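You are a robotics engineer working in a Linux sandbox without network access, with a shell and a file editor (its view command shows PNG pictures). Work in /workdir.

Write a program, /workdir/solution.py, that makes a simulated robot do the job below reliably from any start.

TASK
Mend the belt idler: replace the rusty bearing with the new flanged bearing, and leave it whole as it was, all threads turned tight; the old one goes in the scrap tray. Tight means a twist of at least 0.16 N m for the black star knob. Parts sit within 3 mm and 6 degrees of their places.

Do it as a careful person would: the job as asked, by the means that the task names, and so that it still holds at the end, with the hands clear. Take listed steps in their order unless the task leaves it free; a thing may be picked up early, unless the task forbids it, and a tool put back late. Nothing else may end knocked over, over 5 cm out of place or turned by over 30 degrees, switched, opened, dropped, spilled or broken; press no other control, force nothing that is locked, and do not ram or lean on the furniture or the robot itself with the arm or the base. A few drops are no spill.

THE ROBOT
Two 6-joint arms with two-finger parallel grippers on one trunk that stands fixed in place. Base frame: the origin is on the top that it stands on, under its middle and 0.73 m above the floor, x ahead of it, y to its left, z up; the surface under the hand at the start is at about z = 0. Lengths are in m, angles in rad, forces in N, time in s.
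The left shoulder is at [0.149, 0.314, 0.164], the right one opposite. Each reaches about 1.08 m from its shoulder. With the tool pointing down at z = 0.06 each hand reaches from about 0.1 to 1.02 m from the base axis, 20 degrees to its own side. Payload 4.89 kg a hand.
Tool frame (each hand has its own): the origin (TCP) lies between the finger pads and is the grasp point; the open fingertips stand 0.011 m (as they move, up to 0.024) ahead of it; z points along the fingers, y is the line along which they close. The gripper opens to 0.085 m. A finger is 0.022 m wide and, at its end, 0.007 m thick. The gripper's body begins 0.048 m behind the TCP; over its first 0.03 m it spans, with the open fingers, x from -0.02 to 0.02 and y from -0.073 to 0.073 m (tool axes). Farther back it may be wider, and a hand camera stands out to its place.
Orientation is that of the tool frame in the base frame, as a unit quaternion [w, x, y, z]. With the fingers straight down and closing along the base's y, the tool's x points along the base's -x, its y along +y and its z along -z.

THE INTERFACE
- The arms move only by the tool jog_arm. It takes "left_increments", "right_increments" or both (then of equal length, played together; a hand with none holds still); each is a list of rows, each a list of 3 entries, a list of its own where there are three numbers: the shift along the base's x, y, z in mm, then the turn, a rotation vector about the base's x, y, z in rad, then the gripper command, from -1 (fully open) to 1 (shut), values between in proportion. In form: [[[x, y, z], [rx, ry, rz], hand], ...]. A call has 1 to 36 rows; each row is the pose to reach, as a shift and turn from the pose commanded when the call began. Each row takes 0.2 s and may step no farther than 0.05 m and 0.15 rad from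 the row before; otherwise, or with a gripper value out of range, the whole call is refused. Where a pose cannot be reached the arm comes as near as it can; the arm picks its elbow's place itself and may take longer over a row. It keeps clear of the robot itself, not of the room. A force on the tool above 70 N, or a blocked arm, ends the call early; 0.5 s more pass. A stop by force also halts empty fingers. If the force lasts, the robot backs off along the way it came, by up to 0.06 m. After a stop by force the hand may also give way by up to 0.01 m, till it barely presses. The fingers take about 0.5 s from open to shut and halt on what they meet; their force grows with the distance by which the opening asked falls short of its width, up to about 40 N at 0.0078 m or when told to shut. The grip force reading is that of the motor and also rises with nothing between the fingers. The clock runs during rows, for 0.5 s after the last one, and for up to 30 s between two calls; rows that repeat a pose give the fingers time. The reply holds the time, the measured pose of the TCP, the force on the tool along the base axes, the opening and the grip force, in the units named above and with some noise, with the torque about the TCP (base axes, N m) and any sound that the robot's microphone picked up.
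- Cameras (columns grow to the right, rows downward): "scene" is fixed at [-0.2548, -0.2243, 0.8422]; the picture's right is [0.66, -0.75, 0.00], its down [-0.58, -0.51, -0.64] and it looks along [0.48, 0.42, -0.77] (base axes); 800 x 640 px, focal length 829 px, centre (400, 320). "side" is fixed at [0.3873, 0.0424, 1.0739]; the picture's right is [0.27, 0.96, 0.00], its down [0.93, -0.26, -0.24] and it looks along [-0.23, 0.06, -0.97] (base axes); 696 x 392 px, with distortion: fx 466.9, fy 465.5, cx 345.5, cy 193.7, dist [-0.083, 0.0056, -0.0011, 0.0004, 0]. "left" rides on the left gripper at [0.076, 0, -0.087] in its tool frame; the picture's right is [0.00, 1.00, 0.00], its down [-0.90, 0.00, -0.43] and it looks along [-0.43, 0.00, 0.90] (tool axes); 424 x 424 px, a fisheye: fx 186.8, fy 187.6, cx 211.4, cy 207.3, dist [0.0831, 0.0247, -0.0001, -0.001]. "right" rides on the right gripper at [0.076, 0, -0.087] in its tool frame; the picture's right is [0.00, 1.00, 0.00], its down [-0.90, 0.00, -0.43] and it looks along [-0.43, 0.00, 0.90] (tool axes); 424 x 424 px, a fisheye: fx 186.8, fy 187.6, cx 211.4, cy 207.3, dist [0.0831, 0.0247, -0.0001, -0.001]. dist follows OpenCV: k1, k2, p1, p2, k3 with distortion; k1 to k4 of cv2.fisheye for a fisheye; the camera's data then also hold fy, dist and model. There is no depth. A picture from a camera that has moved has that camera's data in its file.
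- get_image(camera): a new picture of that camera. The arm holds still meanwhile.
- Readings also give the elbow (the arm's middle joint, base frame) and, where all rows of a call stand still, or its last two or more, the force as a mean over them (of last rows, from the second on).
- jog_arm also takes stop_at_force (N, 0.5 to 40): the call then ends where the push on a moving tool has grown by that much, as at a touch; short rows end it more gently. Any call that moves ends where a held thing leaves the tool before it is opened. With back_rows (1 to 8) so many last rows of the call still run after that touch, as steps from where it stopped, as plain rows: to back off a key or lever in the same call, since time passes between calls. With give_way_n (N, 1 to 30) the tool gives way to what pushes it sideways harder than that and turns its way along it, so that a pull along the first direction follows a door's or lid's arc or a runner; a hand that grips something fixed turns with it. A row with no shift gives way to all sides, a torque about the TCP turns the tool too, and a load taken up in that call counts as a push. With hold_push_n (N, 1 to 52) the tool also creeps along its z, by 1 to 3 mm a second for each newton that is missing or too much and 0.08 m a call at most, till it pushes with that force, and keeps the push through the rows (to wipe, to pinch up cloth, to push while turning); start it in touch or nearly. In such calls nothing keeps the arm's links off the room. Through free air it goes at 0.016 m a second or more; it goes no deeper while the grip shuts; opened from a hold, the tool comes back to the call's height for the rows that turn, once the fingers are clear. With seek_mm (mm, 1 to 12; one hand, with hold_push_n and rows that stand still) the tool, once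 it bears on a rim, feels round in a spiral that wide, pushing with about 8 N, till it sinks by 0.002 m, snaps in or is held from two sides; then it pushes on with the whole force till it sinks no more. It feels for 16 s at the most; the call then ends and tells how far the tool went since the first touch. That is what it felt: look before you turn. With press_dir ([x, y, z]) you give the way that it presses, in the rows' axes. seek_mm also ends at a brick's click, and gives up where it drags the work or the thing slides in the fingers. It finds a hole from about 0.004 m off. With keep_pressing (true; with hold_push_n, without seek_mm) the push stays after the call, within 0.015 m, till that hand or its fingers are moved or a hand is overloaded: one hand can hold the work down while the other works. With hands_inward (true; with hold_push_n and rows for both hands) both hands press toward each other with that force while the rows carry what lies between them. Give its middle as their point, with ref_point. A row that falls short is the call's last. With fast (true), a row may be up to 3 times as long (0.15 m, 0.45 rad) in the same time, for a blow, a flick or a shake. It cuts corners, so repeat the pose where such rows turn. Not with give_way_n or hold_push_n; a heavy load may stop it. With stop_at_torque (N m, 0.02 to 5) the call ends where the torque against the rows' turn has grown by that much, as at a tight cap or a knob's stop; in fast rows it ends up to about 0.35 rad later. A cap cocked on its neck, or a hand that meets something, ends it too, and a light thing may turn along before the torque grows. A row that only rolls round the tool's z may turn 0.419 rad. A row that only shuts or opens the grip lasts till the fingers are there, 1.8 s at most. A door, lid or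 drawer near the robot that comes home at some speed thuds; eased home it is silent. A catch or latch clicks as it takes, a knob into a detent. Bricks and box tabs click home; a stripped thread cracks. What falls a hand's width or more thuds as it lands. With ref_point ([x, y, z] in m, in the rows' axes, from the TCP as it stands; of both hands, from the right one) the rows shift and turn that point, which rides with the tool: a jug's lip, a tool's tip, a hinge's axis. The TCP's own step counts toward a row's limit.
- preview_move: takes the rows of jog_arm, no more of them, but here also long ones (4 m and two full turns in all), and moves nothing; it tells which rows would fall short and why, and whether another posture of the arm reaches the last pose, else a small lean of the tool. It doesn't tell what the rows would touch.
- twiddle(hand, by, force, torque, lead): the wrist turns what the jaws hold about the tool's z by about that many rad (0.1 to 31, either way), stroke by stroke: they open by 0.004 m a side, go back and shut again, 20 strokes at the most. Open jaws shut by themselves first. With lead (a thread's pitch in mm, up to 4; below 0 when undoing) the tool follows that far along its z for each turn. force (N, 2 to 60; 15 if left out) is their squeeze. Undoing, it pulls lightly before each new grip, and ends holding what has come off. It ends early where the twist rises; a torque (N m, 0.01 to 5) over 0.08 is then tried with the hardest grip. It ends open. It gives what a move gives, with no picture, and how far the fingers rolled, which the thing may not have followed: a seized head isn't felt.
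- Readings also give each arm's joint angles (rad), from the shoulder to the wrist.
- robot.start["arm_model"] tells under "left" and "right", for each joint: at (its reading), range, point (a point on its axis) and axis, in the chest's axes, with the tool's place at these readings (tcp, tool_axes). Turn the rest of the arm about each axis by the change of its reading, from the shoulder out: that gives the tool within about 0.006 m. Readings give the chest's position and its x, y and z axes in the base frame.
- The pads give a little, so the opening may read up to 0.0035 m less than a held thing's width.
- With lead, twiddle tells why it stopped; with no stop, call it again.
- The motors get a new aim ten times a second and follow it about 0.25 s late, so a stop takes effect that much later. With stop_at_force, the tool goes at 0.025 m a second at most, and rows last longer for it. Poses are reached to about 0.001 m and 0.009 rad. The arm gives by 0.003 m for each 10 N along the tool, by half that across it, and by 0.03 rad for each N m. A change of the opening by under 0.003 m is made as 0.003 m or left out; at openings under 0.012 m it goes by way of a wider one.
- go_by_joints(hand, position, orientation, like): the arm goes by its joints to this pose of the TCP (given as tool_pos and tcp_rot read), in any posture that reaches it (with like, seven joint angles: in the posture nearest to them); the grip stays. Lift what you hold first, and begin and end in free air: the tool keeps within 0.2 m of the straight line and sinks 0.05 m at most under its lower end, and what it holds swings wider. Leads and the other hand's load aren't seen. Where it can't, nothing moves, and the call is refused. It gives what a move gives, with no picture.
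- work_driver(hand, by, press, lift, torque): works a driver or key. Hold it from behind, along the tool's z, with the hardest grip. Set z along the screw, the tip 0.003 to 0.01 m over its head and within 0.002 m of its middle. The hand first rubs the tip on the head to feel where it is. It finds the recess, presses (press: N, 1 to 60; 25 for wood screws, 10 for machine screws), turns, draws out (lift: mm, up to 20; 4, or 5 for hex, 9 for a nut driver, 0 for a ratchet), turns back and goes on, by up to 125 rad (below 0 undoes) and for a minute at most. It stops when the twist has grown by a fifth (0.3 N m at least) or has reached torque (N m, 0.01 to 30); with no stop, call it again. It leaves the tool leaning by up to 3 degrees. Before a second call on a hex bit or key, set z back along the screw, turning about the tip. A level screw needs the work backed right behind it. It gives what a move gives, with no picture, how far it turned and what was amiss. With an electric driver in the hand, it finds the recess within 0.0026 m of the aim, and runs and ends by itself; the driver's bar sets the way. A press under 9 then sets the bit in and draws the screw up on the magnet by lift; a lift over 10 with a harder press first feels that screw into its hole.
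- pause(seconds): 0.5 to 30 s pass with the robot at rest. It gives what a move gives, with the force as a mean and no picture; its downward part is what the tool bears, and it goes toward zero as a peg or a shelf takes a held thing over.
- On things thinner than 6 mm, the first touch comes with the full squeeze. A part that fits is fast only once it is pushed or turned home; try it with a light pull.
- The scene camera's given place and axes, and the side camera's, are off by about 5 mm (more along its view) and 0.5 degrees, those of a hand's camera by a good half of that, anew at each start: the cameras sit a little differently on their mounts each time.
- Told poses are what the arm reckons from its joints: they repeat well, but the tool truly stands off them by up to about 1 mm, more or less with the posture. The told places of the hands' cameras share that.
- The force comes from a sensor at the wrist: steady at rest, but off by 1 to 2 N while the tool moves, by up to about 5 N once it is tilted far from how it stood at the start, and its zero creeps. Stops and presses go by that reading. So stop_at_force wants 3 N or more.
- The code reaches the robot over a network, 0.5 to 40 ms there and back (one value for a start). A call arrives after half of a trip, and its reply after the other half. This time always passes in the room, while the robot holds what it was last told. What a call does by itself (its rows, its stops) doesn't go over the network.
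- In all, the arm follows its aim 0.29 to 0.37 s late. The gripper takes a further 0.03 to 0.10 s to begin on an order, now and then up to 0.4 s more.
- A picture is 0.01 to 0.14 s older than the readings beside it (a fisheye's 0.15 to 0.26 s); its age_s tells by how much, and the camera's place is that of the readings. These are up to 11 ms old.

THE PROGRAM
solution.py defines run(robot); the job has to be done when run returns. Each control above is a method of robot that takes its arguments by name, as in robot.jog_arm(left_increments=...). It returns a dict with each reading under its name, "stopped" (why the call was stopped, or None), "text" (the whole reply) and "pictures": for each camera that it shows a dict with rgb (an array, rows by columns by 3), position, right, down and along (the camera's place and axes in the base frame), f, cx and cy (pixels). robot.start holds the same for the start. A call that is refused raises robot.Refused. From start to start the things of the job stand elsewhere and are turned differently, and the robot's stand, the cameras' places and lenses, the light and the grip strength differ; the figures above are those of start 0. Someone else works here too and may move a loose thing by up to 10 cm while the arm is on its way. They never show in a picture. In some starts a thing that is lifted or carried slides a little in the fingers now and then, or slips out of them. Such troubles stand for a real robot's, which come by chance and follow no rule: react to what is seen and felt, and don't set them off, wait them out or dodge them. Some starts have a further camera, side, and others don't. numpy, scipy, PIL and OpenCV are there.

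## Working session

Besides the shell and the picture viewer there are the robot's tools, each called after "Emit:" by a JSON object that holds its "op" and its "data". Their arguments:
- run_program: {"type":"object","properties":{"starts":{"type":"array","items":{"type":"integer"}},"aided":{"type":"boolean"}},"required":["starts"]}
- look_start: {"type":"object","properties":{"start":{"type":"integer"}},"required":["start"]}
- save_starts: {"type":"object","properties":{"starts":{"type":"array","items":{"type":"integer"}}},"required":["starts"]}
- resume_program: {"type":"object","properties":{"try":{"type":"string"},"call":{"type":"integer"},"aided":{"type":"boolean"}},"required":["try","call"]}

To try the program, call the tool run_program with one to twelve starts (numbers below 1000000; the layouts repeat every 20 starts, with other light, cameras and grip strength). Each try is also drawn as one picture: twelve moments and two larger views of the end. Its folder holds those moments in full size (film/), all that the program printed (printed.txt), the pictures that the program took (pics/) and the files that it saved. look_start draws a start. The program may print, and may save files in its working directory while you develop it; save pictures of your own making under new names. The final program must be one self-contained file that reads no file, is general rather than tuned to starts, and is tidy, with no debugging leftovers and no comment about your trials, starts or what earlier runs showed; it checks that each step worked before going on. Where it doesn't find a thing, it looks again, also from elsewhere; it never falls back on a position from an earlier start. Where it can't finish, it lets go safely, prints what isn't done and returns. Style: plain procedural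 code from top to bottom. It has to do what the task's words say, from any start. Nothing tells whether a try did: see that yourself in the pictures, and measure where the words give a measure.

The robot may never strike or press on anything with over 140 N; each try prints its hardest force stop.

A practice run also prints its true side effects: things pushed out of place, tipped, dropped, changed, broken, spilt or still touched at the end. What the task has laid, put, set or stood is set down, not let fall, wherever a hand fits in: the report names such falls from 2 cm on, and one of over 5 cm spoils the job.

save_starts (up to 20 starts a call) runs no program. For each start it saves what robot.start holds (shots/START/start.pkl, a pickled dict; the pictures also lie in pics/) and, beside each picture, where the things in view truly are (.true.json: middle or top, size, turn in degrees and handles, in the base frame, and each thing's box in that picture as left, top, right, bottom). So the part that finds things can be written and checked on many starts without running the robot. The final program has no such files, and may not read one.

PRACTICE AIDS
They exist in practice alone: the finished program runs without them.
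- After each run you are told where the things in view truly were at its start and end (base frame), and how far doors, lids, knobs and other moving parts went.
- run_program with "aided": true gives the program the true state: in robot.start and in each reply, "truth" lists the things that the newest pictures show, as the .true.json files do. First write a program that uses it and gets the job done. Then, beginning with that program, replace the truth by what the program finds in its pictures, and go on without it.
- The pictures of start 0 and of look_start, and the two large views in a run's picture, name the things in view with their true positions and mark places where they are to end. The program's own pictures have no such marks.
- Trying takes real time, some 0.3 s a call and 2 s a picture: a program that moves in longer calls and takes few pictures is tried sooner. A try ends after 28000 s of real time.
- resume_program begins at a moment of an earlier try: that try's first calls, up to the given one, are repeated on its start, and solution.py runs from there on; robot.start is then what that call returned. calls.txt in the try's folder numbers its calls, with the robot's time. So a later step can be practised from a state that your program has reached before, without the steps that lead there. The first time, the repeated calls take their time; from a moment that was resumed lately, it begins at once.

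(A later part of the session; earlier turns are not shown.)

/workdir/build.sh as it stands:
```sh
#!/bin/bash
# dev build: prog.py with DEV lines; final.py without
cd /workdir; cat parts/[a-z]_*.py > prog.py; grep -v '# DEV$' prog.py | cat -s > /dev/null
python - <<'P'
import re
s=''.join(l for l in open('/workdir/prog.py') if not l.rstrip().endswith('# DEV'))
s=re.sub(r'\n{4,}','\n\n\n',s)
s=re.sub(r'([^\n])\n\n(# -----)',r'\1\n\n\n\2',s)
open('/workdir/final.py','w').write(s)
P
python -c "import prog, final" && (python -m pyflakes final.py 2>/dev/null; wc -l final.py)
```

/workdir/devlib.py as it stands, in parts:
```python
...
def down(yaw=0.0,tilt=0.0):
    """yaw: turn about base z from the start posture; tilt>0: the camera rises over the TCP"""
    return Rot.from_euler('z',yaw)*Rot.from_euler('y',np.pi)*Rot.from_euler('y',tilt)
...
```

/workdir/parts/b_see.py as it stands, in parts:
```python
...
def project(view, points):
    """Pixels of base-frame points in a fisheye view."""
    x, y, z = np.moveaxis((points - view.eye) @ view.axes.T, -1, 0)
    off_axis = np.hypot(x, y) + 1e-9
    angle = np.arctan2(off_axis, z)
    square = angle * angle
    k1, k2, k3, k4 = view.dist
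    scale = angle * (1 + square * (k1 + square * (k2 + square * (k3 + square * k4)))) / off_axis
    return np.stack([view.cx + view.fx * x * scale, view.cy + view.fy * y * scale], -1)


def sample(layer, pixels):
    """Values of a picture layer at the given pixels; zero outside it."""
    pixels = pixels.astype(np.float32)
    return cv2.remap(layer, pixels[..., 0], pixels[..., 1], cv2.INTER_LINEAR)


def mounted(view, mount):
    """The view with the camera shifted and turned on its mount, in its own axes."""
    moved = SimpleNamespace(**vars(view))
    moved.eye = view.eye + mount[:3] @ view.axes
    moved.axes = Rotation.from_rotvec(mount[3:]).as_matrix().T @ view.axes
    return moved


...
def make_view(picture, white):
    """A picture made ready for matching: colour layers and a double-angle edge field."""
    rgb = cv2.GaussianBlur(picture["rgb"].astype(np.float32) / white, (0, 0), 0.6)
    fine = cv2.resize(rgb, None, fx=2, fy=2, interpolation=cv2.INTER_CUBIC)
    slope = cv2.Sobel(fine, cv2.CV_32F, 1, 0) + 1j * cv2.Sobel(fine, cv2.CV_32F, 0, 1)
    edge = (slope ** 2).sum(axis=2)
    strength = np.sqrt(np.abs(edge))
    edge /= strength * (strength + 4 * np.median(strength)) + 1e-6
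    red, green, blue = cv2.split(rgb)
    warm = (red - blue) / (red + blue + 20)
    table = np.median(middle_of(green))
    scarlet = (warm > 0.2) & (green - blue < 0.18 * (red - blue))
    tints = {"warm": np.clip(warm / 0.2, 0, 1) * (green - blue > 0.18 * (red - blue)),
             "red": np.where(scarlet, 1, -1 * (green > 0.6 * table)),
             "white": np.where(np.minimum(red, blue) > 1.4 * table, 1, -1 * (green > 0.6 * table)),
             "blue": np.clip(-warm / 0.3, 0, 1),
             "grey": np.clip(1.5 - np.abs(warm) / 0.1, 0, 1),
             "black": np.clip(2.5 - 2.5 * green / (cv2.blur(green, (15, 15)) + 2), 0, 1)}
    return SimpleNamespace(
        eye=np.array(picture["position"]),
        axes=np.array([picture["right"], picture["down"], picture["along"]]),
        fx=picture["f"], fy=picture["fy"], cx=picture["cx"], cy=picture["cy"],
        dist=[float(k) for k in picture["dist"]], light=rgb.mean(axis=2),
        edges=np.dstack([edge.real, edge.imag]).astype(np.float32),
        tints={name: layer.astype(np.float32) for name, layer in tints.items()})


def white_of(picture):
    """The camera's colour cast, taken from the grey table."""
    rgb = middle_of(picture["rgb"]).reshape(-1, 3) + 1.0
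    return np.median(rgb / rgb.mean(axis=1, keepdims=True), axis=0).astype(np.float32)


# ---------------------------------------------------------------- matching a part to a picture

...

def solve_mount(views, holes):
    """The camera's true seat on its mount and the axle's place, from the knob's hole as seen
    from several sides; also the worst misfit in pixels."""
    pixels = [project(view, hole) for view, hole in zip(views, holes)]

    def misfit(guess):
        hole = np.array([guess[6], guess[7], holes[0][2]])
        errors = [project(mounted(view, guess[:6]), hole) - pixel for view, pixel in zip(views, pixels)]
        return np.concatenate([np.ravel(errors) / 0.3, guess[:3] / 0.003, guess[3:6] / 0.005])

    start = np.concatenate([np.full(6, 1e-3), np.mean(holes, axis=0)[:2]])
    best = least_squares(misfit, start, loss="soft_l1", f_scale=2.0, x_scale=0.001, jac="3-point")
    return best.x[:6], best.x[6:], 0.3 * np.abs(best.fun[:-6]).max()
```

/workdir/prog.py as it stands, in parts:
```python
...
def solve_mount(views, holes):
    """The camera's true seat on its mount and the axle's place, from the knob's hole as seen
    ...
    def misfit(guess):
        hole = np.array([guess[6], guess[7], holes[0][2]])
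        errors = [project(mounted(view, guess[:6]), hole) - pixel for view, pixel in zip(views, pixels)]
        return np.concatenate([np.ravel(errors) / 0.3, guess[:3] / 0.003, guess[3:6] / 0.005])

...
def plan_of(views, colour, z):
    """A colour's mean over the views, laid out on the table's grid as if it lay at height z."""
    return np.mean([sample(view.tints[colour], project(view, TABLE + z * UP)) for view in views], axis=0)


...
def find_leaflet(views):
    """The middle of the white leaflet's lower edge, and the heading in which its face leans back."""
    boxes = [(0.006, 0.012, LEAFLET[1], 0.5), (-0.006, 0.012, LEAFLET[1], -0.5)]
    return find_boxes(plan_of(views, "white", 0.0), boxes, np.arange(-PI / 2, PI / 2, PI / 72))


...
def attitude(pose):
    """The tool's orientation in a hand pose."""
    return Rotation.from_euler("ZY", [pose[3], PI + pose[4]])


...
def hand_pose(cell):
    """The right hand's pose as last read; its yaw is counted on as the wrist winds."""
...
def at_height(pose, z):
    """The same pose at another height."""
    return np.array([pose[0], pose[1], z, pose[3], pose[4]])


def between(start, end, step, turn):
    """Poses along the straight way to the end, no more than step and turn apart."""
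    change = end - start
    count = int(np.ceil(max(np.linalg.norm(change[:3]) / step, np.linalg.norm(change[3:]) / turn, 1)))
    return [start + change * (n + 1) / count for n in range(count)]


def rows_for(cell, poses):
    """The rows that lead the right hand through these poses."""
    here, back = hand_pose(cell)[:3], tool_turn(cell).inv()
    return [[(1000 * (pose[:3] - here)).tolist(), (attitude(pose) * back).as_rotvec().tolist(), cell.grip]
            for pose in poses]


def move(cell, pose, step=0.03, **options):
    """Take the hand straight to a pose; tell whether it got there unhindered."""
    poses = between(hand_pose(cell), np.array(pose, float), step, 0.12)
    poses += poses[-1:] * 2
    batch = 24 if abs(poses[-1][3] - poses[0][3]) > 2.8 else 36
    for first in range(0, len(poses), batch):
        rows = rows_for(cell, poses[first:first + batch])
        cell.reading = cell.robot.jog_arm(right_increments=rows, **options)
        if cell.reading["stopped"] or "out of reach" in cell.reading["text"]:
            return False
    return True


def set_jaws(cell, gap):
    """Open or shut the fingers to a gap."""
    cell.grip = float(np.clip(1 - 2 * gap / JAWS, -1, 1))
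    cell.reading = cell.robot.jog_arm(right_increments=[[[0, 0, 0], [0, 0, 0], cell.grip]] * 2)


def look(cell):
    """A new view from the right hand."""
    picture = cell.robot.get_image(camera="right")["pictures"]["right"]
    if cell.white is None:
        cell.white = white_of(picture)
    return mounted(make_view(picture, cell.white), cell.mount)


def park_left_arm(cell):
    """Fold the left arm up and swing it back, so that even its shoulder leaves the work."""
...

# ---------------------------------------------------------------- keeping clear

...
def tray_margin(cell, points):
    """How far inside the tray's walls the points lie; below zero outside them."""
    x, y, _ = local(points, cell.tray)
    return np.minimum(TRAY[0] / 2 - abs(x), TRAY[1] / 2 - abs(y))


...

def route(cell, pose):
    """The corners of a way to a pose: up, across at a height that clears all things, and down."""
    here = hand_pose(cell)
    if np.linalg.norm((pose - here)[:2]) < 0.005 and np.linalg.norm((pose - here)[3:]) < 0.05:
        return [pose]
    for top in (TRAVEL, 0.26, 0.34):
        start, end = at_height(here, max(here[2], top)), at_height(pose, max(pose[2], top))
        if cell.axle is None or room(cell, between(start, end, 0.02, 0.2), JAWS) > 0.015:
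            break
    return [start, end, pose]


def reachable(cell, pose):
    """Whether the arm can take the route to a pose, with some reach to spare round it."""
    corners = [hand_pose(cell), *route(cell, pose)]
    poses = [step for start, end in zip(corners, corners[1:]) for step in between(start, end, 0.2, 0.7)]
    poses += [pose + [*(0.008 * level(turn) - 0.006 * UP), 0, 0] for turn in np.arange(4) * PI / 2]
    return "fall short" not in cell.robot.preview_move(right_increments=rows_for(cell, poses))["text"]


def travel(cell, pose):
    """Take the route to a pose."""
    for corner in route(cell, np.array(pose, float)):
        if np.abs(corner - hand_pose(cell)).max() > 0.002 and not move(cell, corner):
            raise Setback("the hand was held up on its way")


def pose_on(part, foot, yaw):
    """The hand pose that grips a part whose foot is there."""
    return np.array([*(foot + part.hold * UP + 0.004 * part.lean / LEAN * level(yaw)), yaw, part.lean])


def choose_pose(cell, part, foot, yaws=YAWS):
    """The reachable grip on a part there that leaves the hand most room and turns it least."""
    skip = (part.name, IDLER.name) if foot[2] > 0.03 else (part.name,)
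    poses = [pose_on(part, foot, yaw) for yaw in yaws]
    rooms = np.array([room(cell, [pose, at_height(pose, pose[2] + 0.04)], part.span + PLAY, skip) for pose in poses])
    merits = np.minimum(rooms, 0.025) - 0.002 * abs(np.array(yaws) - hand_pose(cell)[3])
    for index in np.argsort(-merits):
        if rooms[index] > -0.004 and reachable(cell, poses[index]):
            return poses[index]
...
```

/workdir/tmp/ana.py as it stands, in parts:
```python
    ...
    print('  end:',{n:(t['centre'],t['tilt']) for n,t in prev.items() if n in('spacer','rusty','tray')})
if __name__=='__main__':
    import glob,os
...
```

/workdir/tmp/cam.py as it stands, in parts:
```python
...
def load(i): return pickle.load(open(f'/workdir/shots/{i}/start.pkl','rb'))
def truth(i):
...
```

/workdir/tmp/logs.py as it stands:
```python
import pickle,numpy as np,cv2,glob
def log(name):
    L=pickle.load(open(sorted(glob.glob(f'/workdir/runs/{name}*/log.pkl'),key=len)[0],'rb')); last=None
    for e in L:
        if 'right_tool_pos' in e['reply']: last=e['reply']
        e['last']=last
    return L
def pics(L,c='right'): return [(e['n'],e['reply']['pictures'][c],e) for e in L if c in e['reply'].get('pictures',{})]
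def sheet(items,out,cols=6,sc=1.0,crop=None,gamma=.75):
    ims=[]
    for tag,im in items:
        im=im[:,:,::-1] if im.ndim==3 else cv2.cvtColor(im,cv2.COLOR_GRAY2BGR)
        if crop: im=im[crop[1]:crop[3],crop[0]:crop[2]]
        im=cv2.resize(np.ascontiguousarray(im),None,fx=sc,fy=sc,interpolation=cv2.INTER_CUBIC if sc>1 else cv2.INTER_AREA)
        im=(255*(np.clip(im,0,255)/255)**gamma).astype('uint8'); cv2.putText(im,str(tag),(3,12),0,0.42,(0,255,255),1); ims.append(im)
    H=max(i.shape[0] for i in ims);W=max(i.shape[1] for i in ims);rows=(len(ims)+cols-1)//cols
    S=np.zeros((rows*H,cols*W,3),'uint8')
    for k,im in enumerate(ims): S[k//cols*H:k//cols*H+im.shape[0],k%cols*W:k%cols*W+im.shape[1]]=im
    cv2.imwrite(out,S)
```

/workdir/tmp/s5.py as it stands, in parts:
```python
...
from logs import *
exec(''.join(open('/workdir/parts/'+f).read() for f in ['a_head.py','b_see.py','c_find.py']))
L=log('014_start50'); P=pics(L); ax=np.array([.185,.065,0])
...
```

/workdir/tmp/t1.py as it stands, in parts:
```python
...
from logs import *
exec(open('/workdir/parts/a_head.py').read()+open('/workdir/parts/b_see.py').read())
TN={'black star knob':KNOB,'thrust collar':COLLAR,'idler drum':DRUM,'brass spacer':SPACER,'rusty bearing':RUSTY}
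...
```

View /workdir/tmp/a.png

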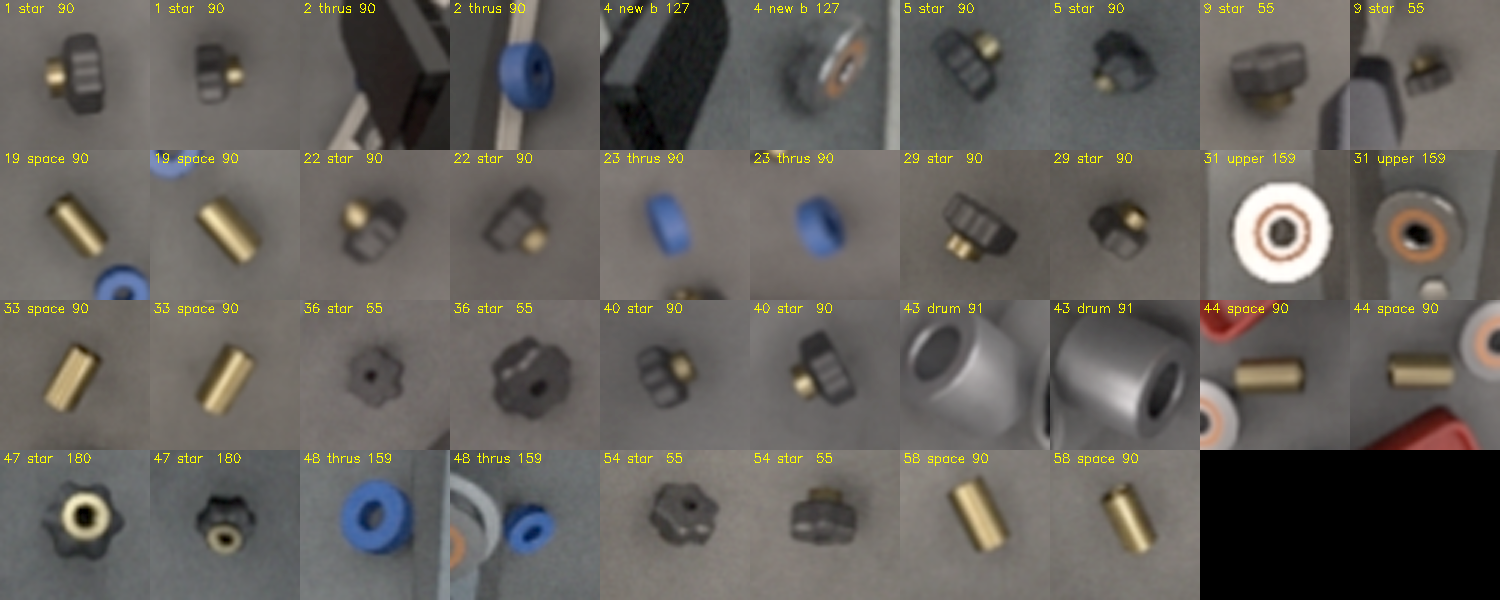

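```bash
cd /workdir; cat > parts/a_head.py <<'E'
"""Mend the belt idler: strip the axle, scrap the rusty bearing, build it up again with the new one.

The right arm does the work and sees with its own camera; the left arm stands aside.
A hand pose is (x, y, z, yaw, lean): the fingers point down, turned by yaw about the vertical and
leant so that the camera comes over them. A part's place is its middle, the heading (turn) towards
which its axis is tipped, and how far it is tipped (tilt). Lengths are in m, angles in rad.
"""
from types import SimpleNamespace

import cv2
import numpy as np
from scipy.optimize import least_squares
from scipy.spatial.transform import Rotation

PI = np.pi
UP = np.array([0.0, 0.0, 1.0])
AXLE_TIP = 0.130        # height of the axle's threaded end
PITCH = 1.25            # mm, of the knob's thread
TIGHT = 0.35            # N m, well over the 0.16 asked for
LEAN = 0.52             # lets the palm pass the axle on the way to the lowest seat
TRAVEL = 0.19           # hand height at which a carried part clears the idler
JAWS = 0.085            # the fingers' widest opening
PLAY = 0.016            # how much wider than a part the fingers open round it
PLATE = 0.022           # height of the plate that bears the axle
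TRAY = (0.150, 0.120, 0.030)
TRAY_FLOOR = 0.004
LEAFLET = (0.160, 0.420, 0.265)     # how far its face leans back, its width and its height
YAWS = np.arange(-7, 15) * PI / 12
SURVEY = [(0.33, 0.0, 0.36, 0.0, 0.0), (0.24, -0.02, 0.33, PI / 2, 0.0), (0.24, 0.02, 0.33, -PI / 2, 0.0)]
STANDS = [(0.0, 0.0), (0.08, -0.12), (0.02, 0.12)]
CELL = 0.002
TABLE = np.dstack([*np.meshgrid(CELL * np.arange(-60, 320), CELL * np.arange(-260, 220)),
                   np.zeros((480, 380))])


def make_part(name, solids, rings, bands, tilts=(0,), seat=0.0, hold=0.0, lean=0.0, lobes=0.0):
    """A turned part, measured up from its foot. solids: (radius, low, high) of its cylinders;
    rings: radii of the edges on its faces; bands: (colour, radius, height) of its tell-tale colours;
    tilts: those in degrees at which it can rest; seat: height of its foot on the axle;
    hold, lean: height of the TCP and lean of the hand that grips it; lobes: depth of a star's six."""
    height = solids[-1][2]
    solids = np.array(solids) - [0, height / 2, height / 2]
    radius, low, high = max(solids, key=lambda solid: solid[0])
    return SimpleNamespace(
        name=name, solids=solids, rings=rings, height=height, width=2 * radius, span=2 * (radius + lobes),
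        bands=[(colour, reach, z - height / 2) for colour, reach, z in bands], tilts=np.radians(tilts),
        seat=seat + height / 2, hold=hold - height / 2, waist=(low + high) / 2, lean=lean, lobes=lobes)


HUB_UP = [(0.021, 0.0, 0.010), (0.0158, 0.010, 0.020)]
HUB_DOWN = [(0.0158, 0.0, 0.010), (0.021, 0.010, 0.020)]
SEAL = [0.0068, 0.0096, 0.0133]
ORANGE = [("warm", 0.0115, 0.0), ("warm", 0.0115, 0.020)]
KNOB = make_part("star knob", [(0.0085, 0.0, 0.009), (0.015, 0.009, 0.023)], [0.004],
                 [("warm", 0.0062, 0.0), ("warm", 0.0085, 0.004), ("black", 0.002, 0.023)],
                 (0, 55, 90, 180), seat=0.1205, hold=0.029, lobes=0.0017)
COLLAR = make_part("thrust collar", [(0.0144, 0.0, 0.012)], [0.0066],
                   [("blue", 0.0105, 0.0), ("blue", 0.0144, 0.006), ("blue", 0.0105, 0.012)],
                   (0, 90), seat=0.108, hold=0.026)
UPPER = make_part("upper bearing", HUB_DOWN, SEAL, ORANGE, (0, 55, 90, 180), seat=0.088, hold=0.0335)
DRUM = make_part("drum", [(0.028, 0.0, 0.050)], [0.0168],
                 [("grey", 0.023, 0.0), ("grey", 0.028, 0.025), ("grey", 0.023, 0.050)],
                 (0, 90), seat=0.048, hold=0.044)
SPACER = make_part("spacer", [(0.009, 0.0, 0.030)], [0.0065],
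                   [("warm", 0.008, 0.0), ("warm", 0.009, 0.015), ("warm", 0.008, 0.030)],
                   (0, 90), seat=0.058, hold=0.032)
RUSTY = make_part("rusty bearing", HUB_UP, SEAL,
                  [("warm", 0.017, 0.0), ("warm", 0.021, 0.005), ("warm", 0.0145, 0.020)],
                  (0, 90, 125, 180), seat=0.038, hold=0.0255, lean=LEAN)
NEW = make_part("new bearing", HUB_UP, SEAL, ORANGE, (0, 90, 125, 180), seat=0.038, hold=0.0262, lean=LEAN)
HOLE = make_part("knob's hole", [(0.004, 0.0, 0.0001)], [], [("black", 0.002, 0.0001)], seat=0.1434)
IDLER = make_part("idler", [(0.028, 0.048, 0.098), (0.021, 0.098, 0.108), (0.0144, 0.108, 0.120),
                            (0.0155, 0.1295, 0.1435)], [0.004], [("black", 0.002, 0.1435)])
STRIP = (KNOB, COLLAR, UPPER, DRUM, SPACER, RUSTY)
BUILD = (NEW, SPACER, DRUM, UPPER, COLLAR, KNOB)
PARTS = {part.name: part for part in STRIP + BUILD}


class Setback(Exception):
    """A step went wrong in a way that another try may mend."""


class GiveUp(Exception):
    """The job cannot be carried further."""

E
python - <<'E'
s=open('/workdir/old1/b_see.py').read()
a=s.index('# ---------------------------------------------------------------- matching'); b=s.index('def solve_mount')
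new='''# ---------------------------------------------------------------- matching a part to pictures

def level(turn):
    """The level unit vectors with these headings."""
    return np.stack([np.cos(turn), np.sin(turn), np.zeros_like(turn, float)], -1)


def square(half, step):
    """A level grid of shifts round the origin."""
    side = np.arange(-half, half + step / 2, step)
    x, y = np.meshgrid(side, side)
    return np.stack([x.ravel(), y.ravel(), np.zeros(x.size)], -1)


def make_place(middle, turn=0.0, tilt=0.0, score=0.0):
    """Where and how a thing lies, and how well the pictures bear that out."""
    return SimpleNamespace(middle=np.array(middle, float), turn=float(turn), tilt=float(tilt), score=float(score))


def rest_height(part, tilt):
    """How far a part's middle is over its lowest point."""
    return max(radius * abs(np.sin(tilt)) - z * np.cos(tilt) for radius, *ends in part.solids for z in ends)


def in_sight(part, points, sight):
    """Which points of a part are not hidden by the part itself from this direction."""
    seen = np.ones(len(points), bool)
    nearest = -points[:, :2] @ sight[:2] / (sight[:2] @ sight[:2] + 1e-9)
    for radius, low, high in part.solids:
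        enter, leave = np.sort((np.array([[low], [high]]) - points[:, 2]) / (sight[2] + 1e-9), axis=0)
        way = np.clip(nearest, np.maximum(enter, 0.001), leave)
        miss = np.linalg.norm(points[:, :2] + way[:, None] * sight[:2], axis=1)
        seen &= (leave < 0.001) | (miss > radius - 0.0003)
    return seen


def outline(part, sight):
    """Points on the edges of a part that are seen from this direction, and their tangents."""
    points, tangents = [], []
    circles = [(radius, np.sign(sight[2]) * part.height / 2) for radius in part.rings if abs(sight[2]) > 0.3]
    circles += [(radius, z) for radius, *ends in part.solids for z in ends]
    for radius, z in circles:
        angle = np.linspace(0, 2 * PI, int(16 + 1000 * radius), endpoint=False) + [[0.0], [0.01]]
        reach = radius - part.lobes * (2 * radius == part.width) * np.cos(6 * angle)
        rim = reach[..., None] * level(angle) + z * UP
        points.append(rim[0])
        tangents.append(rim[1] - rim[0])
    across = level(np.arctan2(sight[1], sight[0]) + PI / 2)
    for radius, low, high in part.solids:
        for z in np.linspace(low, high, int((high - low) * np.hypot(*sight[:2]) / 0.003) + 2)[1:-1]:
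            points.append([z * UP + radius * across, z * UP - radius * across])
            tangents.append([UP, UP])
    points, tangents = np.vstack(points), np.vstack(tangents)
    seen = in_sight(part, points, sight)
    return points[seen], tangents[seen] / np.linalg.norm(tangents[seen], axis=1, keepdims=True)


def edge_fit(view, middles, points, tangents):
    """How well the picture's edges follow an outline that is set on each of some nearby middles."""
    middle = middles.mean(axis=0)
    run = project(view, middle + points + 0.001 * tangents) - project(view, middle + points)
    slant = 2 * np.arctan2(run[:, 1], run[:, 0])
    edges = sample(view.edges, 2 * project(view, middles[:, None] + points) + 0.5)
    return -(edges[..., 0] @ np.cos(slant) + edges[..., 1] @ np.sin(slant)) / len(points)


def match(view, part, middles, turn=0.0, tilt=0.0):
    """How well the picture shows the part's edges and colours at each of some nearby middles."""
    axes = Rotation.from_euler("ZY", [turn, tilt]).as_matrix().T
    sight = axes @ (view.eye - middles.mean(axis=0))
    sight /= np.linalg.norm(sight)
    points, tangents = outline(part, sight)
    spokes = level(np.arange(12) * PI / 6)
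    tinted, shown = 0.0, 1e-9
    for colour, radius, z in part.bands:
        band = radius * spokes + z * UP
        facing = np.sign(z) * sight[2] if 2 * abs(z) > part.height - 1e-6 else spokes @ sight
        weights = np.maximum(facing, 0) ** 2 * in_sight(part, band, sight)
        tinted += sample(view.tints[colour], project(view, middles[:, None] + band @ axes)) @ weights
        shown += weights.sum()
    lacking = min(shown / 3, 1) * np.maximum(1 - tinted / shown / 0.7, 0)
    return edge_fit(view, middles, points @ axes, tangents @ axes) * (1 - 0.7 * lacking)


def best_of(views, part, middles, turns, tilts=(0.0,)):
    """The place among these middles, turns and tilts that the views bear out best."""
    places = []
    for turn in turns:
        for tilt in tilts:
            scores = np.mean([match(view, part, middles, turn, tilt) for view in views], axis=0)
            places.append(make_place(middles[scores.argmax()], turn, tilt, scores.max()))
    return max(places, key=lambda place: place.score)


def fit_upright(view, part, middle, half):
    """The best place for a standing part within half of the middle given."""
    spread = np.linspace(-1, 1, 5) if part.lobes else np.zeros(1)
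    rough = best_of([view], part, middle + square(half, 0.0008), 0.42 * spread)
    return best_of([view], part, rough.middle + square(0.001, 0.000125), rough.turn + 0.1 * spread)


def fit_freely(views, part, place):
    """The best place near the one given, with the part free to rise, turn and tip."""
    cube = np.vstack([square(1, 1) + z * UP for z in (-1, 0, 1)])
    for step in (0.003, 0.002, 0.002, 0.0012, 0.0012, 0.0007, 0.0004):
        swing = 60 * step * np.array([-1, 0, 1])
        place = best_of(views, part, place.middle + step * cube, place.turn + swing, place.tilt + swing)
    axis = Rotation.from_euler("ZY", [place.turn, place.tilt]).apply(UP)
    if axis[2] < 0 and len(part.solids) == 1:
        axis = -axis
    return make_place(place.middle, np.arctan2(axis[1], axis[0]), np.arccos(axis[2]), place.score)


def fit_on_axle(view, part, axle):
    """The best place for a part that is threaded on the axle."""
    middles = axle + np.outer(part.seat + np.arange(-0.003, 0.024, 0.00025), UP)
    return best_of([view], part, middles, np.arange(12) * PI / 36 if part.lobes else [0.0])


'''
s=s[:a]+new+s[b:]
s=s.replace('''    x, y, z = np.moveaxis((points - view.eye) @ view.axes.T, -1, 0)
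''','''    x, y, z = np.tensordot(view.axes, points - view.eye, (1, -1)).astype(np.float32)
''').replace('''    square = angle * angle
''','''    power = angle * angle
''').replace('square * (k1 + square * (k2 + square * (k3 + square * k4)))','power * (k1 + power * (k2 + power * (k3 + power * k4)))')
s=s.replace(', light=rgb.mean(axis=2),',',')
s=s.replace('''def white_of''','''def softened(view):
    """The view with its edges spread out, for a search in wide steps."""
    soft = SimpleNamespace(**vars(view))
    soft.edges = cv2.GaussianBlur(view.edges, (0, 0), 2.0)
    return soft


def white_of''')
s=s.replace('x_scale=0.001, jac="3-point")','x_scale=0.001, jac="3-point",\n                         diff_step=0.05)')
open('/workdir/parts/b_see.py','w').write(s)
E
cat > tmp/t3.py <<'E'
import sys,time;sys.path.insert(0,'/workdir/tmp')
from logs import *
exec(''.join(open('/workdir/parts/'+f).read() for f in ['a_head.py','b_see.py']))
from multiprocessing import Pool
D=pickle.load(open('/workdir/tmp/drops.pkl','rb'))
def one(i):
    cv2.setNumThreads(1)
    d=D[i]; t=d['t']; part=PARTS[d['name']]; white=white_of(d['white']); V=[mounted(make_view(p,white),d['mount']) for p in d['pics']]; S=[softened(v) for v in V]
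    c=np.array(t['centre']); dist=np.hypot(*(c-d['tcp'])[:2])
    if dist>.18: return None
    rng=np.random.default_rng(i); t0=time.time(); G=[]
    for tile in square(.04,.04)+[*(c[:2]+rng.uniform(-.03,.03,2)),0]:
        feet=tile+square(.018,.004)+UP*(.022 if c[2]>.03 else 0)
        for tilt in part.tilts:
            turns=np.arange(0,2*PI/(3-len(part.solids)),PI/8) if 0<tilt<PI else np.arange(1+2*(part.lobes>0))*PI/9
            G.append(best_of(S,part,feet+rest_height(part,tilt)*UP,turns,[tilt]))
    G.sort(key=lambda p:-p.score); t1=time.time()
    R=[fit_freely(V,part,g) for g in G[:6]]; b=max(R,key=lambda p:p.score)
    tt=t['tilt'] if part is not UPPER else 180-t['tilt']
    if len(part.solids)==1: tt=min(tt,180-tt)
    other=max([r.score for r in R if abs(np.degrees(r.tilt)-tt)>25 or np.linalg.norm(r.middle-c)>.01]+[0])
    return f"{i} {part.name[:6]} d{dist:.2f} tilt {tt}/{np.degrees(b.tilt):.0f} err {np.round((b.middle-c)*1000).astype(int)} sc {b.score:.2f} rank {[r is b for r in R].index(True)} other {other:.2f} t {t1-t0:.1f} {time.time()-t1:.1f}"
if __name__=='__main__':
    for o in Pool(2).map(one,range(len(D))):
        if o: print(o)
E
export OMP_NUM_THREADS=1 OPENBLAS_NUM_THREADS=1; time python tmp/t3.py
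```

```text
0 new be d0.04 tilt 180/173 err [-2  1  1] sc 0.82 rank 0 other 0.67 t 0.9 0.7
1 star k d0.09 tilt 90/84 err [-2  3  3] sc 0.38 rank 0 other 0.30 t 0.8 0.7
5 star k d0.07 tilt 90/92 err [0 0 0] sc 0.27 rank 1 other 0.15 t 0.8 0.7
6 thrust d0.02 tilt 0/3 err [ 0 -1  0] sc 0.62 rank 0 other 0.22 t 0.1 0.5
7 upper  d0.17 tilt 0/1 err [ 0 -1 -1] sc 0.49 rank 0 other 0.43 t 0.8 0.7
8 new be d0.04 tilt 180/167 err [ 2 -1  0] sc 0.75 rank 0 other 0.63 t 0.9 0.7
10 thrust d0.17 tilt 0/1 err [-2  0  0] sc 0.79 rank 0 other 0.69 t 0.2 0.5
11 upper  d0.02 tilt 0/6 err [ 1  0 -1] sc 0.75 rank 0 other 0.62 t 0.8 0.7
13 rusty  d0.00 tilt 0/179 err [-1  1 -2] sc 0.61 rank 0 other 0.61 t 0.9 0.7
14 new be d0.17 tilt 0/125 err [60 56 10] sc 0.60 rank 1 other 0.60 t 0.8 0.7
16 thrust d0.08 tilt 0/13 err [-1  0  0] sc 0.83 rank 0 other 0.64 t 0.2 0.5
17 upper  d0.11 tilt 180/2 err [ 0 -1 -2] sc 0.65 rank 0 other 0.65 t 0.8 0.7
18 drum d0.13 tilt 0/2 err [ 1  0 -1] sc 0.79 rank 2 other 0.46 t 0.2 0.6
19 spacer d0.04 tilt 90/88 err [0 0 0] sc 0.42 rank 0 other 0.18 t 0.1 0.5
20 rusty  d0.03 tilt 180/175 err [-1  0 -1] sc 0.76 rank 0 other 0.62 t 0.7 0.7
22 star k d0.01 tilt 90/95 err [ 4  1 -1] sc 0.26 rank 0 other 0.23 t 0.8 0.6
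23 thrust d0.09 tilt 90/90 err [2 0 1] sc 0.57 rank 0 other 0.46 t 0.2 0.5
24 upper  d0.07 tilt 0/9 err [ 2 -1  1] sc 0.76 rank 0 other 0.73 t 0.8 0.7
25 drum d0.02 tilt 0/2 err [ 2  0 -1] sc 0.76 rank 0 other 0.39 t 0.2 0.6
26 spacer d0.10 tilt 0/0 err [-1 -2 -3] sc 0.58 rank 0 other 0.33 t 0.1 0.5
28 new be d0.05 tilt 180/169 err [-2  0 -1] sc 0.72 rank 0 other 0.62 t 0.7 0.6
29 star k d0.07 tilt 90/90 err [1 1 0] sc 0.40 rank 0 other 0.26 t 0.8 0.6
30 thrust d0.17 tilt 0/2 err [ 0  0 -2] sc 0.79 rank 0 other 0.66 t 0.1 0.5
31 upper  d0.03 tilt 21/14 err [ 1  0 -4] sc 0.76 rank 0 other 0.63 t 0.8 0.7
32 drum d0.17 tilt 0/2 err [ 1  0 -1] sc 0.57 rank 1 other 0.29 t 0.2 0.6
33 spacer d0.02 tilt 90/90 err [ 0  0 -2] sc 0.47 rank 0 other 0.29 t 0.2 0.5
34 rusty  d0.03 tilt 0/173 err [ 2  0 -1] sc 0.64 rank 3 other 0.64 t 0.8 0.7
35 new be d0.01 tilt 0/2 err [0 0 0] sc 0.52 rank 0 other 0.50 t 0.8 0.6
36 star k d0.15 tilt 55/55 err [ 0 -1  0] sc 0.47 rank 3 other 0.33 t 0.9 0.7
37 thrust d0.14 tilt 0/0 err [ 1 -1 -2] sc 0.73 rank 0 other 0.62 t 0.1 0.5
38 upper  d0.10 tilt 0/6 err [-1  0 -1] sc 0.78 rank 0 other 0.62 t 0.8 0.6
39 new be d0.10 tilt 180/175 err [ 2  2 -1] sc 0.73 rank 0 other 0.58 t 0.7 0.6
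40 star k d0.04 tilt 90/90 err [0 0 1] sc 0.38 rank 0 other 0.26 t 0.8 0.7
42 upper  d0.04 tilt 0/7 err [0 2 2] sc 0.82 rank 0 other 0.63 t 0.7 0.7
44 spacer d0.09 tilt 90/24 err [42 20 -1] sc 0.69 rank 0 other 0.69 t 0.2 0.5
45 rusty  d0.03 tilt 0/173 err [ 1  0 -1] sc 0.64 rank 0 other 0.64 t 0.9 0.8
46 new be d0.05 tilt 0/179 err [-1  1 -3] sc 0.72 rank 1 other 0.72 t 0.8 0.7
47 star k d0.12 tilt 180/172 err [-2 -2 -3] sc 0.58 rank 0 other 0.44 t 0.8 0.6
48 thrust d0.15 tilt 21/16 err [ 0  1 -4] sc 0.67 rank 0 other 0.45 t 0.1 0.4
49 upper  d0.04 tilt 180/7 err [ 0  0 -3] sc 0.74 rank 1 other 0.74 t 0.7 0.6
50 drum d0.04 tilt 0/1 err [ 0 -1 -2] sc 0.77 rank 2 other 0.30 t 0.2 0.6
51 spacer d0.02 tilt 0/4 err [ 0  0 -3] sc 0.60 rank 0 other 0.28 t 0.1 0.5
52 rusty  d0.09 tilt 180/173 err [ 2  0 -3] sc 0.63 rank 0 other 0.59 t 0.9 0.8
53 new be d0.02 tilt 0/0 err [1 1 0] sc 0.66 rank 0 other 0.65 t 0.8 0.7
54 star k d0.13 tilt 55/58 err [0 1 0] sc 0.44 rank 0 other 0.26 t 0.8 0.7
56 upper  d0.01 tilt 0/0 err [ 0  1 -1] sc 0.72 rank 0 other 0.66 t 0.8 0.7
58 spacer d0.04 tilt 90/86 err [ 0  1 -1] sc 0.37 rank 0 other 0.22 t 0.1 0.5
59 rusty  d0.01 tilt 0/174 err [ 1  1 -2] sc 0.55 rank 2 other 0.55 t 0.9 0.7
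real	0m34.702s
user	1m3.207s
sys	0m0.808s
```

```bash
cd /workdir; cat > tmp/t4.py <<'E'
import sys,time,re,os;sys.path.insert(0,'/workdir/tmp')
from ana import *
exec(''.join(open('/workdir/parts/'+f).read() for f in ['a_head.py','b_see.py']))
from multiprocessing import Pool
def one(d):
    cv2.setNumThreads(1)
    L=log(os.path.basename(d)); P=pics(L); white=white_of(P[1][1]); out=[]
    m=np.array([float(x) for x in re.search(r'mount \[([^\]]*)\]',open(d+'/dev.txt').read()).group(1).split()])/1000
    for n,p,e in P[9:]:
        v=None
        for t in e['reply'].get('truth') or []:
            if t['name'] not in('flanged bearing','rusty bearing') or t['centre'][2]>.015 or t['tilt'] not in(0,180): continue
            c=np.array(t['centre']); s=np.array(p['position'])-c; u=project(make_view.__globals__['SimpleNamespace'](eye=np.array(p['position']),axes=np.array([p['right'],p['down'],p['along']]),fx=p['f'],fy=p['fy'],cx=p['cx'],cy=p['cy'],dist=p['dist']),c)
            if np.linalg.norm(s)>.33 or not(30<u[1]<225 and 60<u[0]<364) or e['last']['right_grip_force']>10 and u[1]>190: continue
            v=v or mounted(make_view(p,white),m); part=NEW if t['name'][0]=='f' else RUSTY; r=[]
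            for tilt in (0,PI):
                a=best_of([v],part,c+square(.005,.0008),[0],[tilt]); a=best_of([v],part,a.middle+square(.0008,.0002),[0],[tilt]); r.append(a.score)
            out.append((t['name'][0],t['tilt'],np.linalg.norm(s),np.degrees(np.arctan2(np.hypot(*s[:2]),s[2])),*r))
    return out
if __name__=='__main__':
    R=sum(Pool(2).map(one,sorted(glob.glob('/workdir/runs/01[345]*'))),[])
    pickle.dump(R,open('/workdir/tmp/flip.pkl','wb'))
    for k in 'fr':
      for tilt in (0,180):
        for d0,d1 in((0,.18),(.18,.25),(.25,.33)):
            for a0,a1 in((0,15),(15,25),(25,38),(38,70)):
                x=np.array([r[4]-r[5] for r in R if r[0]==k and r[1]==tilt and d0<r[2]<=d1 and a0<=r[3]<a1])
                if len(x)>1: print(k,tilt,d1,a0,len(x),np.round(np.percentile(x,[0,10,50,90,100]),2))
E
export OMP_NUM_THREADS=1 OPENBLAS_NUM_THREADS=1; time python tmp/t4.py
```

```text
f 0 0.18 0 2 [-0.08 -0.07 -0.02  0.02  0.04]
f 0 0.18 15 4 [-0.01 -0.01  0.02  0.08  0.09]
f 0 0.18 25 2 [0.05 0.05 0.05 0.05 0.05]
f 0 0.25 0 10 [-0.14 -0.12 -0.04  0.02  0.02]
f 0 0.25 15 20 [-0.03 -0.02  0.01  0.05  0.05]
f 0 0.25 25 10 [0.01 0.01 0.04 0.06 0.09]
f 0 0.25 38 6 [0.07 0.07 0.09 0.11 0.11]
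f 0 0.33 0 23 [-0.14 -0.07 -0.03 -0.    0.02]
f 0 0.33 15 47 [-0.06 -0.04  0.01  0.05  0.08]
f 0 0.33 25 61 [-0.03  0.    0.03  0.06  0.09]
f 0 0.33 38 4 [0.05 0.05 0.07 0.1  0.1 ]
f 180 0.18 15 7 [-0.36 -0.35 -0.33 -0.27 -0.22]
f 180 0.18 25 19 [-0.38 -0.36 -0.31 -0.15 -0.05]
f 180 0.25 0 9 [-0.32 -0.24 -0.19 -0.17 -0.12]
f 180 0.25 15 15 [-0.35 -0.34 -0.25 -0.12 -0.06]
f 180 0.25 25 10 [-0.29 -0.28 -0.18 -0.14 -0.07]
f 180 0.25 38 9 [-0.24 -0.18 -0.09 -0.    0.02]
f 180 0.33 0 14 [-0.21 -0.19 -0.17 -0.08 -0.06]
f 180 0.33 15 28 [-0.27 -0.24 -0.18 -0.1  -0.05]
f 180 0.33 25 58 [-0.29 -0.22 -0.13 -0.04 -0.02]
f 180 0.33 38 8 [-0.2  -0.18 -0.03  0.02  0.04]
r 0 0.18 25 5 [0.03 0.04 0.06 0.08 0.09]
r 0 0.18 38 2 [0.08 0.09 0.12 0.16 0.17]
r 0 0.25 25 9 [0.04 0.05 0.06 0.09 0.1 ]
r 0 0.25 38 3 [0.1  0.1  0.11 0.12 0.13]
r 0 0.33 0 2 [-0.1  -0.1  -0.08 -0.07 -0.07]
r 0 0.33 15 8 [-0.05 -0.05 -0.03  0.03  0.04]
r 0 0.33 25 25 [0.02 0.03 0.04 0.06 0.09]
r 0 0.33 38 7 [0.05 0.05 0.08 0.12 0.14]
r 180 0.33 15 2 [-0.18 -0.18 -0.17 -0.16 -0.16]
real	0m14.818s
user	0m22.953s
sys	0m3.937s
```

```bash
cd /workdir; python - <<'E'
s=open('parts/a_head.py').read()
s=s.replace('''TRAVEL = 0.19           # hand height at which a carried part clears the idler
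''','''TRAVEL = 0.20           # hand height at which a carried part clears the idler
LOW = 0.11              # below this height the hand sinks only by feel
''').replace('''PLATE = 0.022           # height of the plate that bears the axle
''','''PLATE = 0.022           # height of the plate that bears the axle
ARM_BASE = np.array([0.06, -0.42, 0.0])
ROBOT_FEET = [((0.0, 0.0), 0.05), ((0.06, -0.42), 0.08), ((0.06, 0.42), 0.08)]
''').replace('''STANDS = [(0.0, 0.0), (0.08, -0.12), (0.02, 0.12)]
''','''SURVEY_SHIFTS = [(0.0, 0.0), (0.08, -0.12), (0.02, 0.12)]
''')
open('parts/a_head.py','w').write(s)
s=open('parts/b_see.py').read()
a=s.index('def fit_freely'); b=s.index('def solve_mount')
s=s[:a]+'''def fit_on_axle(view, part, axle):
    """The best place for a part that is threaded on the axle."""
    middles = axle + np.outer(np.arange(part.seat - 0.003, AXLE_TIP + part.height / 2, 0.00025), UP)
    return best_of([view], part, middles, np.arange(12) * PI / 36 if part.lobes else [0.0])


'''+s[b:]
s=s.replace('''        errors = [project(mounted(view, guess[:6]), hole) - pixel for view, pixel in zip(views, pixels)]
''','''        errors = [project(mounted(view, guess[:6]), hole) - pixel for view, pixel in zip(views, pixels)]
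''')
s=s.replace(''',\n                         diff_step=0.05)''',')').replace('''(1, -1)).astype(np.float32)''','''(1, -1))''')
open('parts/b_see.py','w').write(s)
E
cat > parts/c_find.py <<'E'

# ---------------------------------------------------------------- searching the table in pictures

def plan_of(views, colour, z):
    """A colour's mean over the views, laid out on the table's grid as if it lay at height z."""
    return np.mean([sample(view.tints[colour], project(view, TABLE + z * UP)) for view in views], axis=0)


def find_boxes(plan, boxes, turns):
    """The place where a pattern of boxes (offset, length, width, weight) fits a plan best."""
    reach = int(max(np.hypot(length, width) for _, length, width, _ in boxes) / CELL / 2) + 6
    x, y = CELL * np.array(np.meshgrid(*[np.arange(-reach, reach + 1)] * 2))
    places = []
    for turn in turns:
        along, across = x * np.cos(turn) + y * np.sin(turn), y * np.cos(turn) - x * np.sin(turn)
        kernel = sum(weight * CELL ** 2 / (length * width)
                     * ((abs(along - offset) < length / 2) & (abs(across) < width / 2))
                     for offset, length, width, weight in boxes)
        scores = cv2.filter2D(plan, -1, kernel, borderType=cv2.BORDER_CONSTANT)
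        places.append(make_place(TABLE.reshape(-1, 3)[scores.argmax()], turn, score=scores.max()))
    return max(places, key=lambda place: place.score)


def find_tray(views):
    """The place of the red tray."""
    plan = plan_of(views, "red", TRAY[2] / 2)
    return find_boxes(plan, [(0.0, TRAY[0], TRAY[1], 1.0)], np.arange(0, PI, PI / 36))


def find_leaflet(views):
    """The middle of the white leaflet's lower edge, and the heading in which its face leans back."""
    boxes = [(0.006, 0.012, LEAFLET[1], 0.5), (-0.006, 0.012, LEAFLET[1], -0.5)]
    return find_boxes(plan_of(views, "white", 0.0), boxes, np.arange(-PI / 2, PI / 2, PI / 72))


def find_standing(views, part):
    """The place anywhere on the table where two of the views best show the part standing."""
    middles = TABLE + part.height / 2 * UP
    plans = np.zeros((len(views), *TABLE.shape[:2]), np.float32)
    for view, plan in zip(views, plans):
        for row, column in np.ndindex(plan.shape[0] // 20, plan.shape[1] // 20):
            tile = np.s_[20 * row:20 * row + 20, 20 * column:20 * column + 20]
            sight = middles[tile][10, 10] - view.eye
            if sight @ view.axes[2] > 0.5 * np.linalg.norm(sight):
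                plan[tile] = match(view, part, middles[tile].reshape(-1, 3)).reshape(20, 20)
        plan[:] = cv2.dilate(plan, np.ones((3, 3)))
    scores = cv2.blur(np.sort(plans, axis=0)[-2:].mean(axis=0), (3, 3))
    return make_place(middles.reshape(-1, 3)[scores.argmax()], score=scores.max())


def plate_half_width(along):
    """Half the width of the idler's tapering plate, this far along it from the axle."""
    return 0.032 - np.maximum(along, 0) / 15


def plate_heading(views, axle):
    """The heading in which the idler's plate runs out from the axle."""
    along, side = (grid.reshape(-1, 1) for grid in np.meshgrid(np.arange(0.04, 0.145, 0.005), [-1, 1]))
    middles = axle + PLATE * UP + square(0.004, 0.001)

    def score(turn):
        points = along * level(turn) + side * plate_half_width(along) * level(turn + PI / 2)
        return sum(edge_fit(view, middles, points, level(turn)).max() for view in views)

    return max(np.arange(0, 2 * PI, PI / 90), key=score)


def find_lying(cell, views, part, around, half):
    """The likeliest places, best first, of a part that lies any way up within half of a point."""
    soft_views, guesses = [softened(view) for view in views], []
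    for tile in around * [1, 1, 0] + square(half - 0.02, 0.04):
        feet = tile + square(0.018, 0.004)
        feet[:, 2] = floor_under(cell, feet)
        feet = feet[is_open(cell, feet + 0.012 * UP)]
        for tilt in part.tilts if len(feet) else ():
            turns = np.arange(0, PI * len(part.solids), PI / 8) if 0 < tilt < PI else np.arange(3) * PI / 9
            guesses.append(best_of(soft_views, part, feet + rest_height(part, tilt) * UP, turns, tilt))
    places = []
    for place in sorted(guesses, key=lambda guess: -guess.score)[:12]:
        rises = (0, -1, 1, -2, 2) if may_be_propped(cell, part, place) else (0,)
        for step in (0.002, 0.002, 0.001, 0.0004):
            middles = place.middle + step * np.vstack([square(2, 1) + rise * UP for rise in rises])
            middles[:, 2] = np.maximum(middles[:, 2], rest_height(part, place.tilt))
            place = best_of(views, part, middles, place.turn + step * np.arange(-100, 101, 50), place.tilt)
        # A hub that points up has faint edges, steel on steel, which cost it some of its score.
        place.score += 0.04 * (part.waist * np.cos(place.tilt) < -0.004)
        places.append(place)
    return sorted(places, key=lambda place: -place.score)


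# ---------------------------------------------------------------- the room that the things take up

def local(points, place):
    """The coordinates of points along, across and over a place."""
    axes = np.array([level(place.turn), level(place.turn + PI / 2), UP])
    return np.tensordot(axes, points - place.middle, (1, -1))


def distance(points, point):
    """The level distance of points from a point."""
    return np.linalg.norm(np.asarray(points)[..., :2] - np.asarray(point)[:2], axis=-1)


def on_axle(cell, point):
    """Whether a point is on the axle's line."""
    return distance(point, cell.axle.middle) < 0.015


def tray_margin(cell, points):
    """How far inside the tray's walls the points lie; below zero outside them."""
    x, y, _ = local(points, cell.tray)
    return np.minimum(TRAY[0] / 2 - abs(x), TRAY[1] / 2 - abs(y))


def floor_under(cell, points):
    """The height of what bears a part at these points: the table, the tray or the idler's plate."""
    x, y, _ = local(points, cell.axle)
    on_plate = (abs(x - 0.059) < 0.091) & (abs(y) < plate_half_width(x))
    return PLATE * on_plate + TRAY_FLOOR * (tray_margin(cell, points) > 0)


def clearance(cell, points, skip=()):
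    """How far the points are at least from all known things but the parts given."""
    x, y, z = local(points, cell.axle)
    gaps = [np.maximum.reduce([abs(x - 0.06) - 0.08, abs(y) - 0.04, z - 0.01]),
            np.maximum.reduce([abs(x - 0.059) - 0.091, abs(y) - plate_half_width(x), z - PLATE]),
            np.maximum(abs(tray_margin(cell, points)), z - TRAY[2])]
    if IDLER.name not in skip:
        gaps.append(np.maximum(np.hypot(x, y) - IDLER.span / 2, z - IDLER.height))
    for name, place in cell.places.items():
        if name not in skip and not on_axle(cell, place.middle):
            part = PARTS[name]
            radius = max(part.span, np.hypot(part.span, part.height) * np.sin(place.tilt)) / 2
            top = place.middle[2] + rest_height(part, PI - place.tilt)
            gaps.append(np.maximum(distance(points, place.middle) - radius, z - top))
    if cell.leaflet:
        x, y, z = local(points, cell.leaflet)
        back, width, height = LEAFLET
        gaps.append(np.maximum.reduce([(z * back - x * height) / np.hypot(back, height), x - 0.2,
                                       abs(y) - width / 2 - 0.01, z - height]))
    return np.min(gaps, axis=0)


def is_open(cell, points):
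    """Which points are neither in a known thing, nor in the robot, nor already found empty."""
    taken = ROBOT_FEET + [(point, 0.02) for point in cell.ruled_out]
    return np.all([clearance(cell, points) > 0.003, *(distance(points, at) > radius for at, radius in taken)], axis=0)


def may_be_propped(cell, part, place):
    """Whether a part lies so near to another thing that it may rest on it."""
    return clearance(cell, place.middle * [1, 1, 0], [part.name]) < np.hypot(part.span, part.height) / 2


def finger_reach(gap):
    """How far the fingertips stand ahead of the TCP at this gap."""
    return np.sqrt(0.0572 ** 2 - (gap / 2 - 0.0049) ** 2) - 0.032


def room(cell, pose, gap, skip=()):
    """The least clearance of the hand and the wrist, taken as a set of balls, in a pose."""
    tool, tip = attitude(pose), finger_reach(gap)
    body = [(0, 0, -0.075, 0.03), (0, 0, -0.11, 0.047), (0, 0, -0.17, 0.045), (0.08, 0, -0.1, 0.026),
            (0, 0.05, -0.07, 0.025), (0, -0.05, -0.07, 0.025), (0, 0, -0.242, 0.07)]
    fingers = [(0, side * (gap / 2 + out), tip - back, radius) for side in (-1, 1)
               for out, back, radius in ((0.005, 0.008, 0.011), (0.007, 0.028, 0.013), (0.015, 0.05, 0.02))]
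    balls = np.array(fingers + body)
    balls[:, :3] = pose[:3] + tool.apply(balls[:, :3])
    x, y, _ = balls[-1, :3] - ARM_BASE
    aside = level(np.arctan2(y, x) - np.arcsin(0.134 / max(np.hypot(x, y), 0.134)) - PI / 2)
    link = np.cross(aside, tool.apply(UP))
    joint = balls[-1, :3] - 0.1 * link / np.linalg.norm(link)
    balls = np.vstack([balls, [*joint, 0.07], [*(joint + 0.127 * aside), 0.07]])
    over_table = balls[len(fingers):, 2] - balls[len(fingers):, 3]
    return min((clearance(cell, balls[:, :3], skip) - balls[:, 3]).min(), over_table.min())

E
python - <<'E'
s=open('/workdir/parts/b_see.py').read()
s=s.replace('''def best_of(views, part, middles, turns, tilts=(0.0,)):
    """The place among these middles, turns and tilts that the views bear out best."""
    places = []
    for turn in turns:
        for tilt in tilts:
            scores = np.mean([match(view, part, middles, turn, tilt) for view in views], axis=0)
            places.append(make_place(middles[scores.argmax()], turn, tilt, scores.max()))
''','''def best_of(views, part, middles, turns, tilt=0.0):
    """The place among these middles and turns that the views bear out best."""
    places = []
    for turn in turns:
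        scores = np.mean([match(view, part, middles, turn, tilt) for view in views], axis=0)
        places.append(make_place(middles[scores.argmax()], turn, tilt, scores.max()))
''')
open('/workdir/parts/b_see.py','w').write(s)
s=open('/workdir/parts/d_move.py').read()
a=s.index('# ---------------------------------------------------------------- keeping clear')
s=s[:a]
s=s.replace('''    batch = 24 if abs(poses[-1][3] - poses[0][3]) > 2.8 else 36
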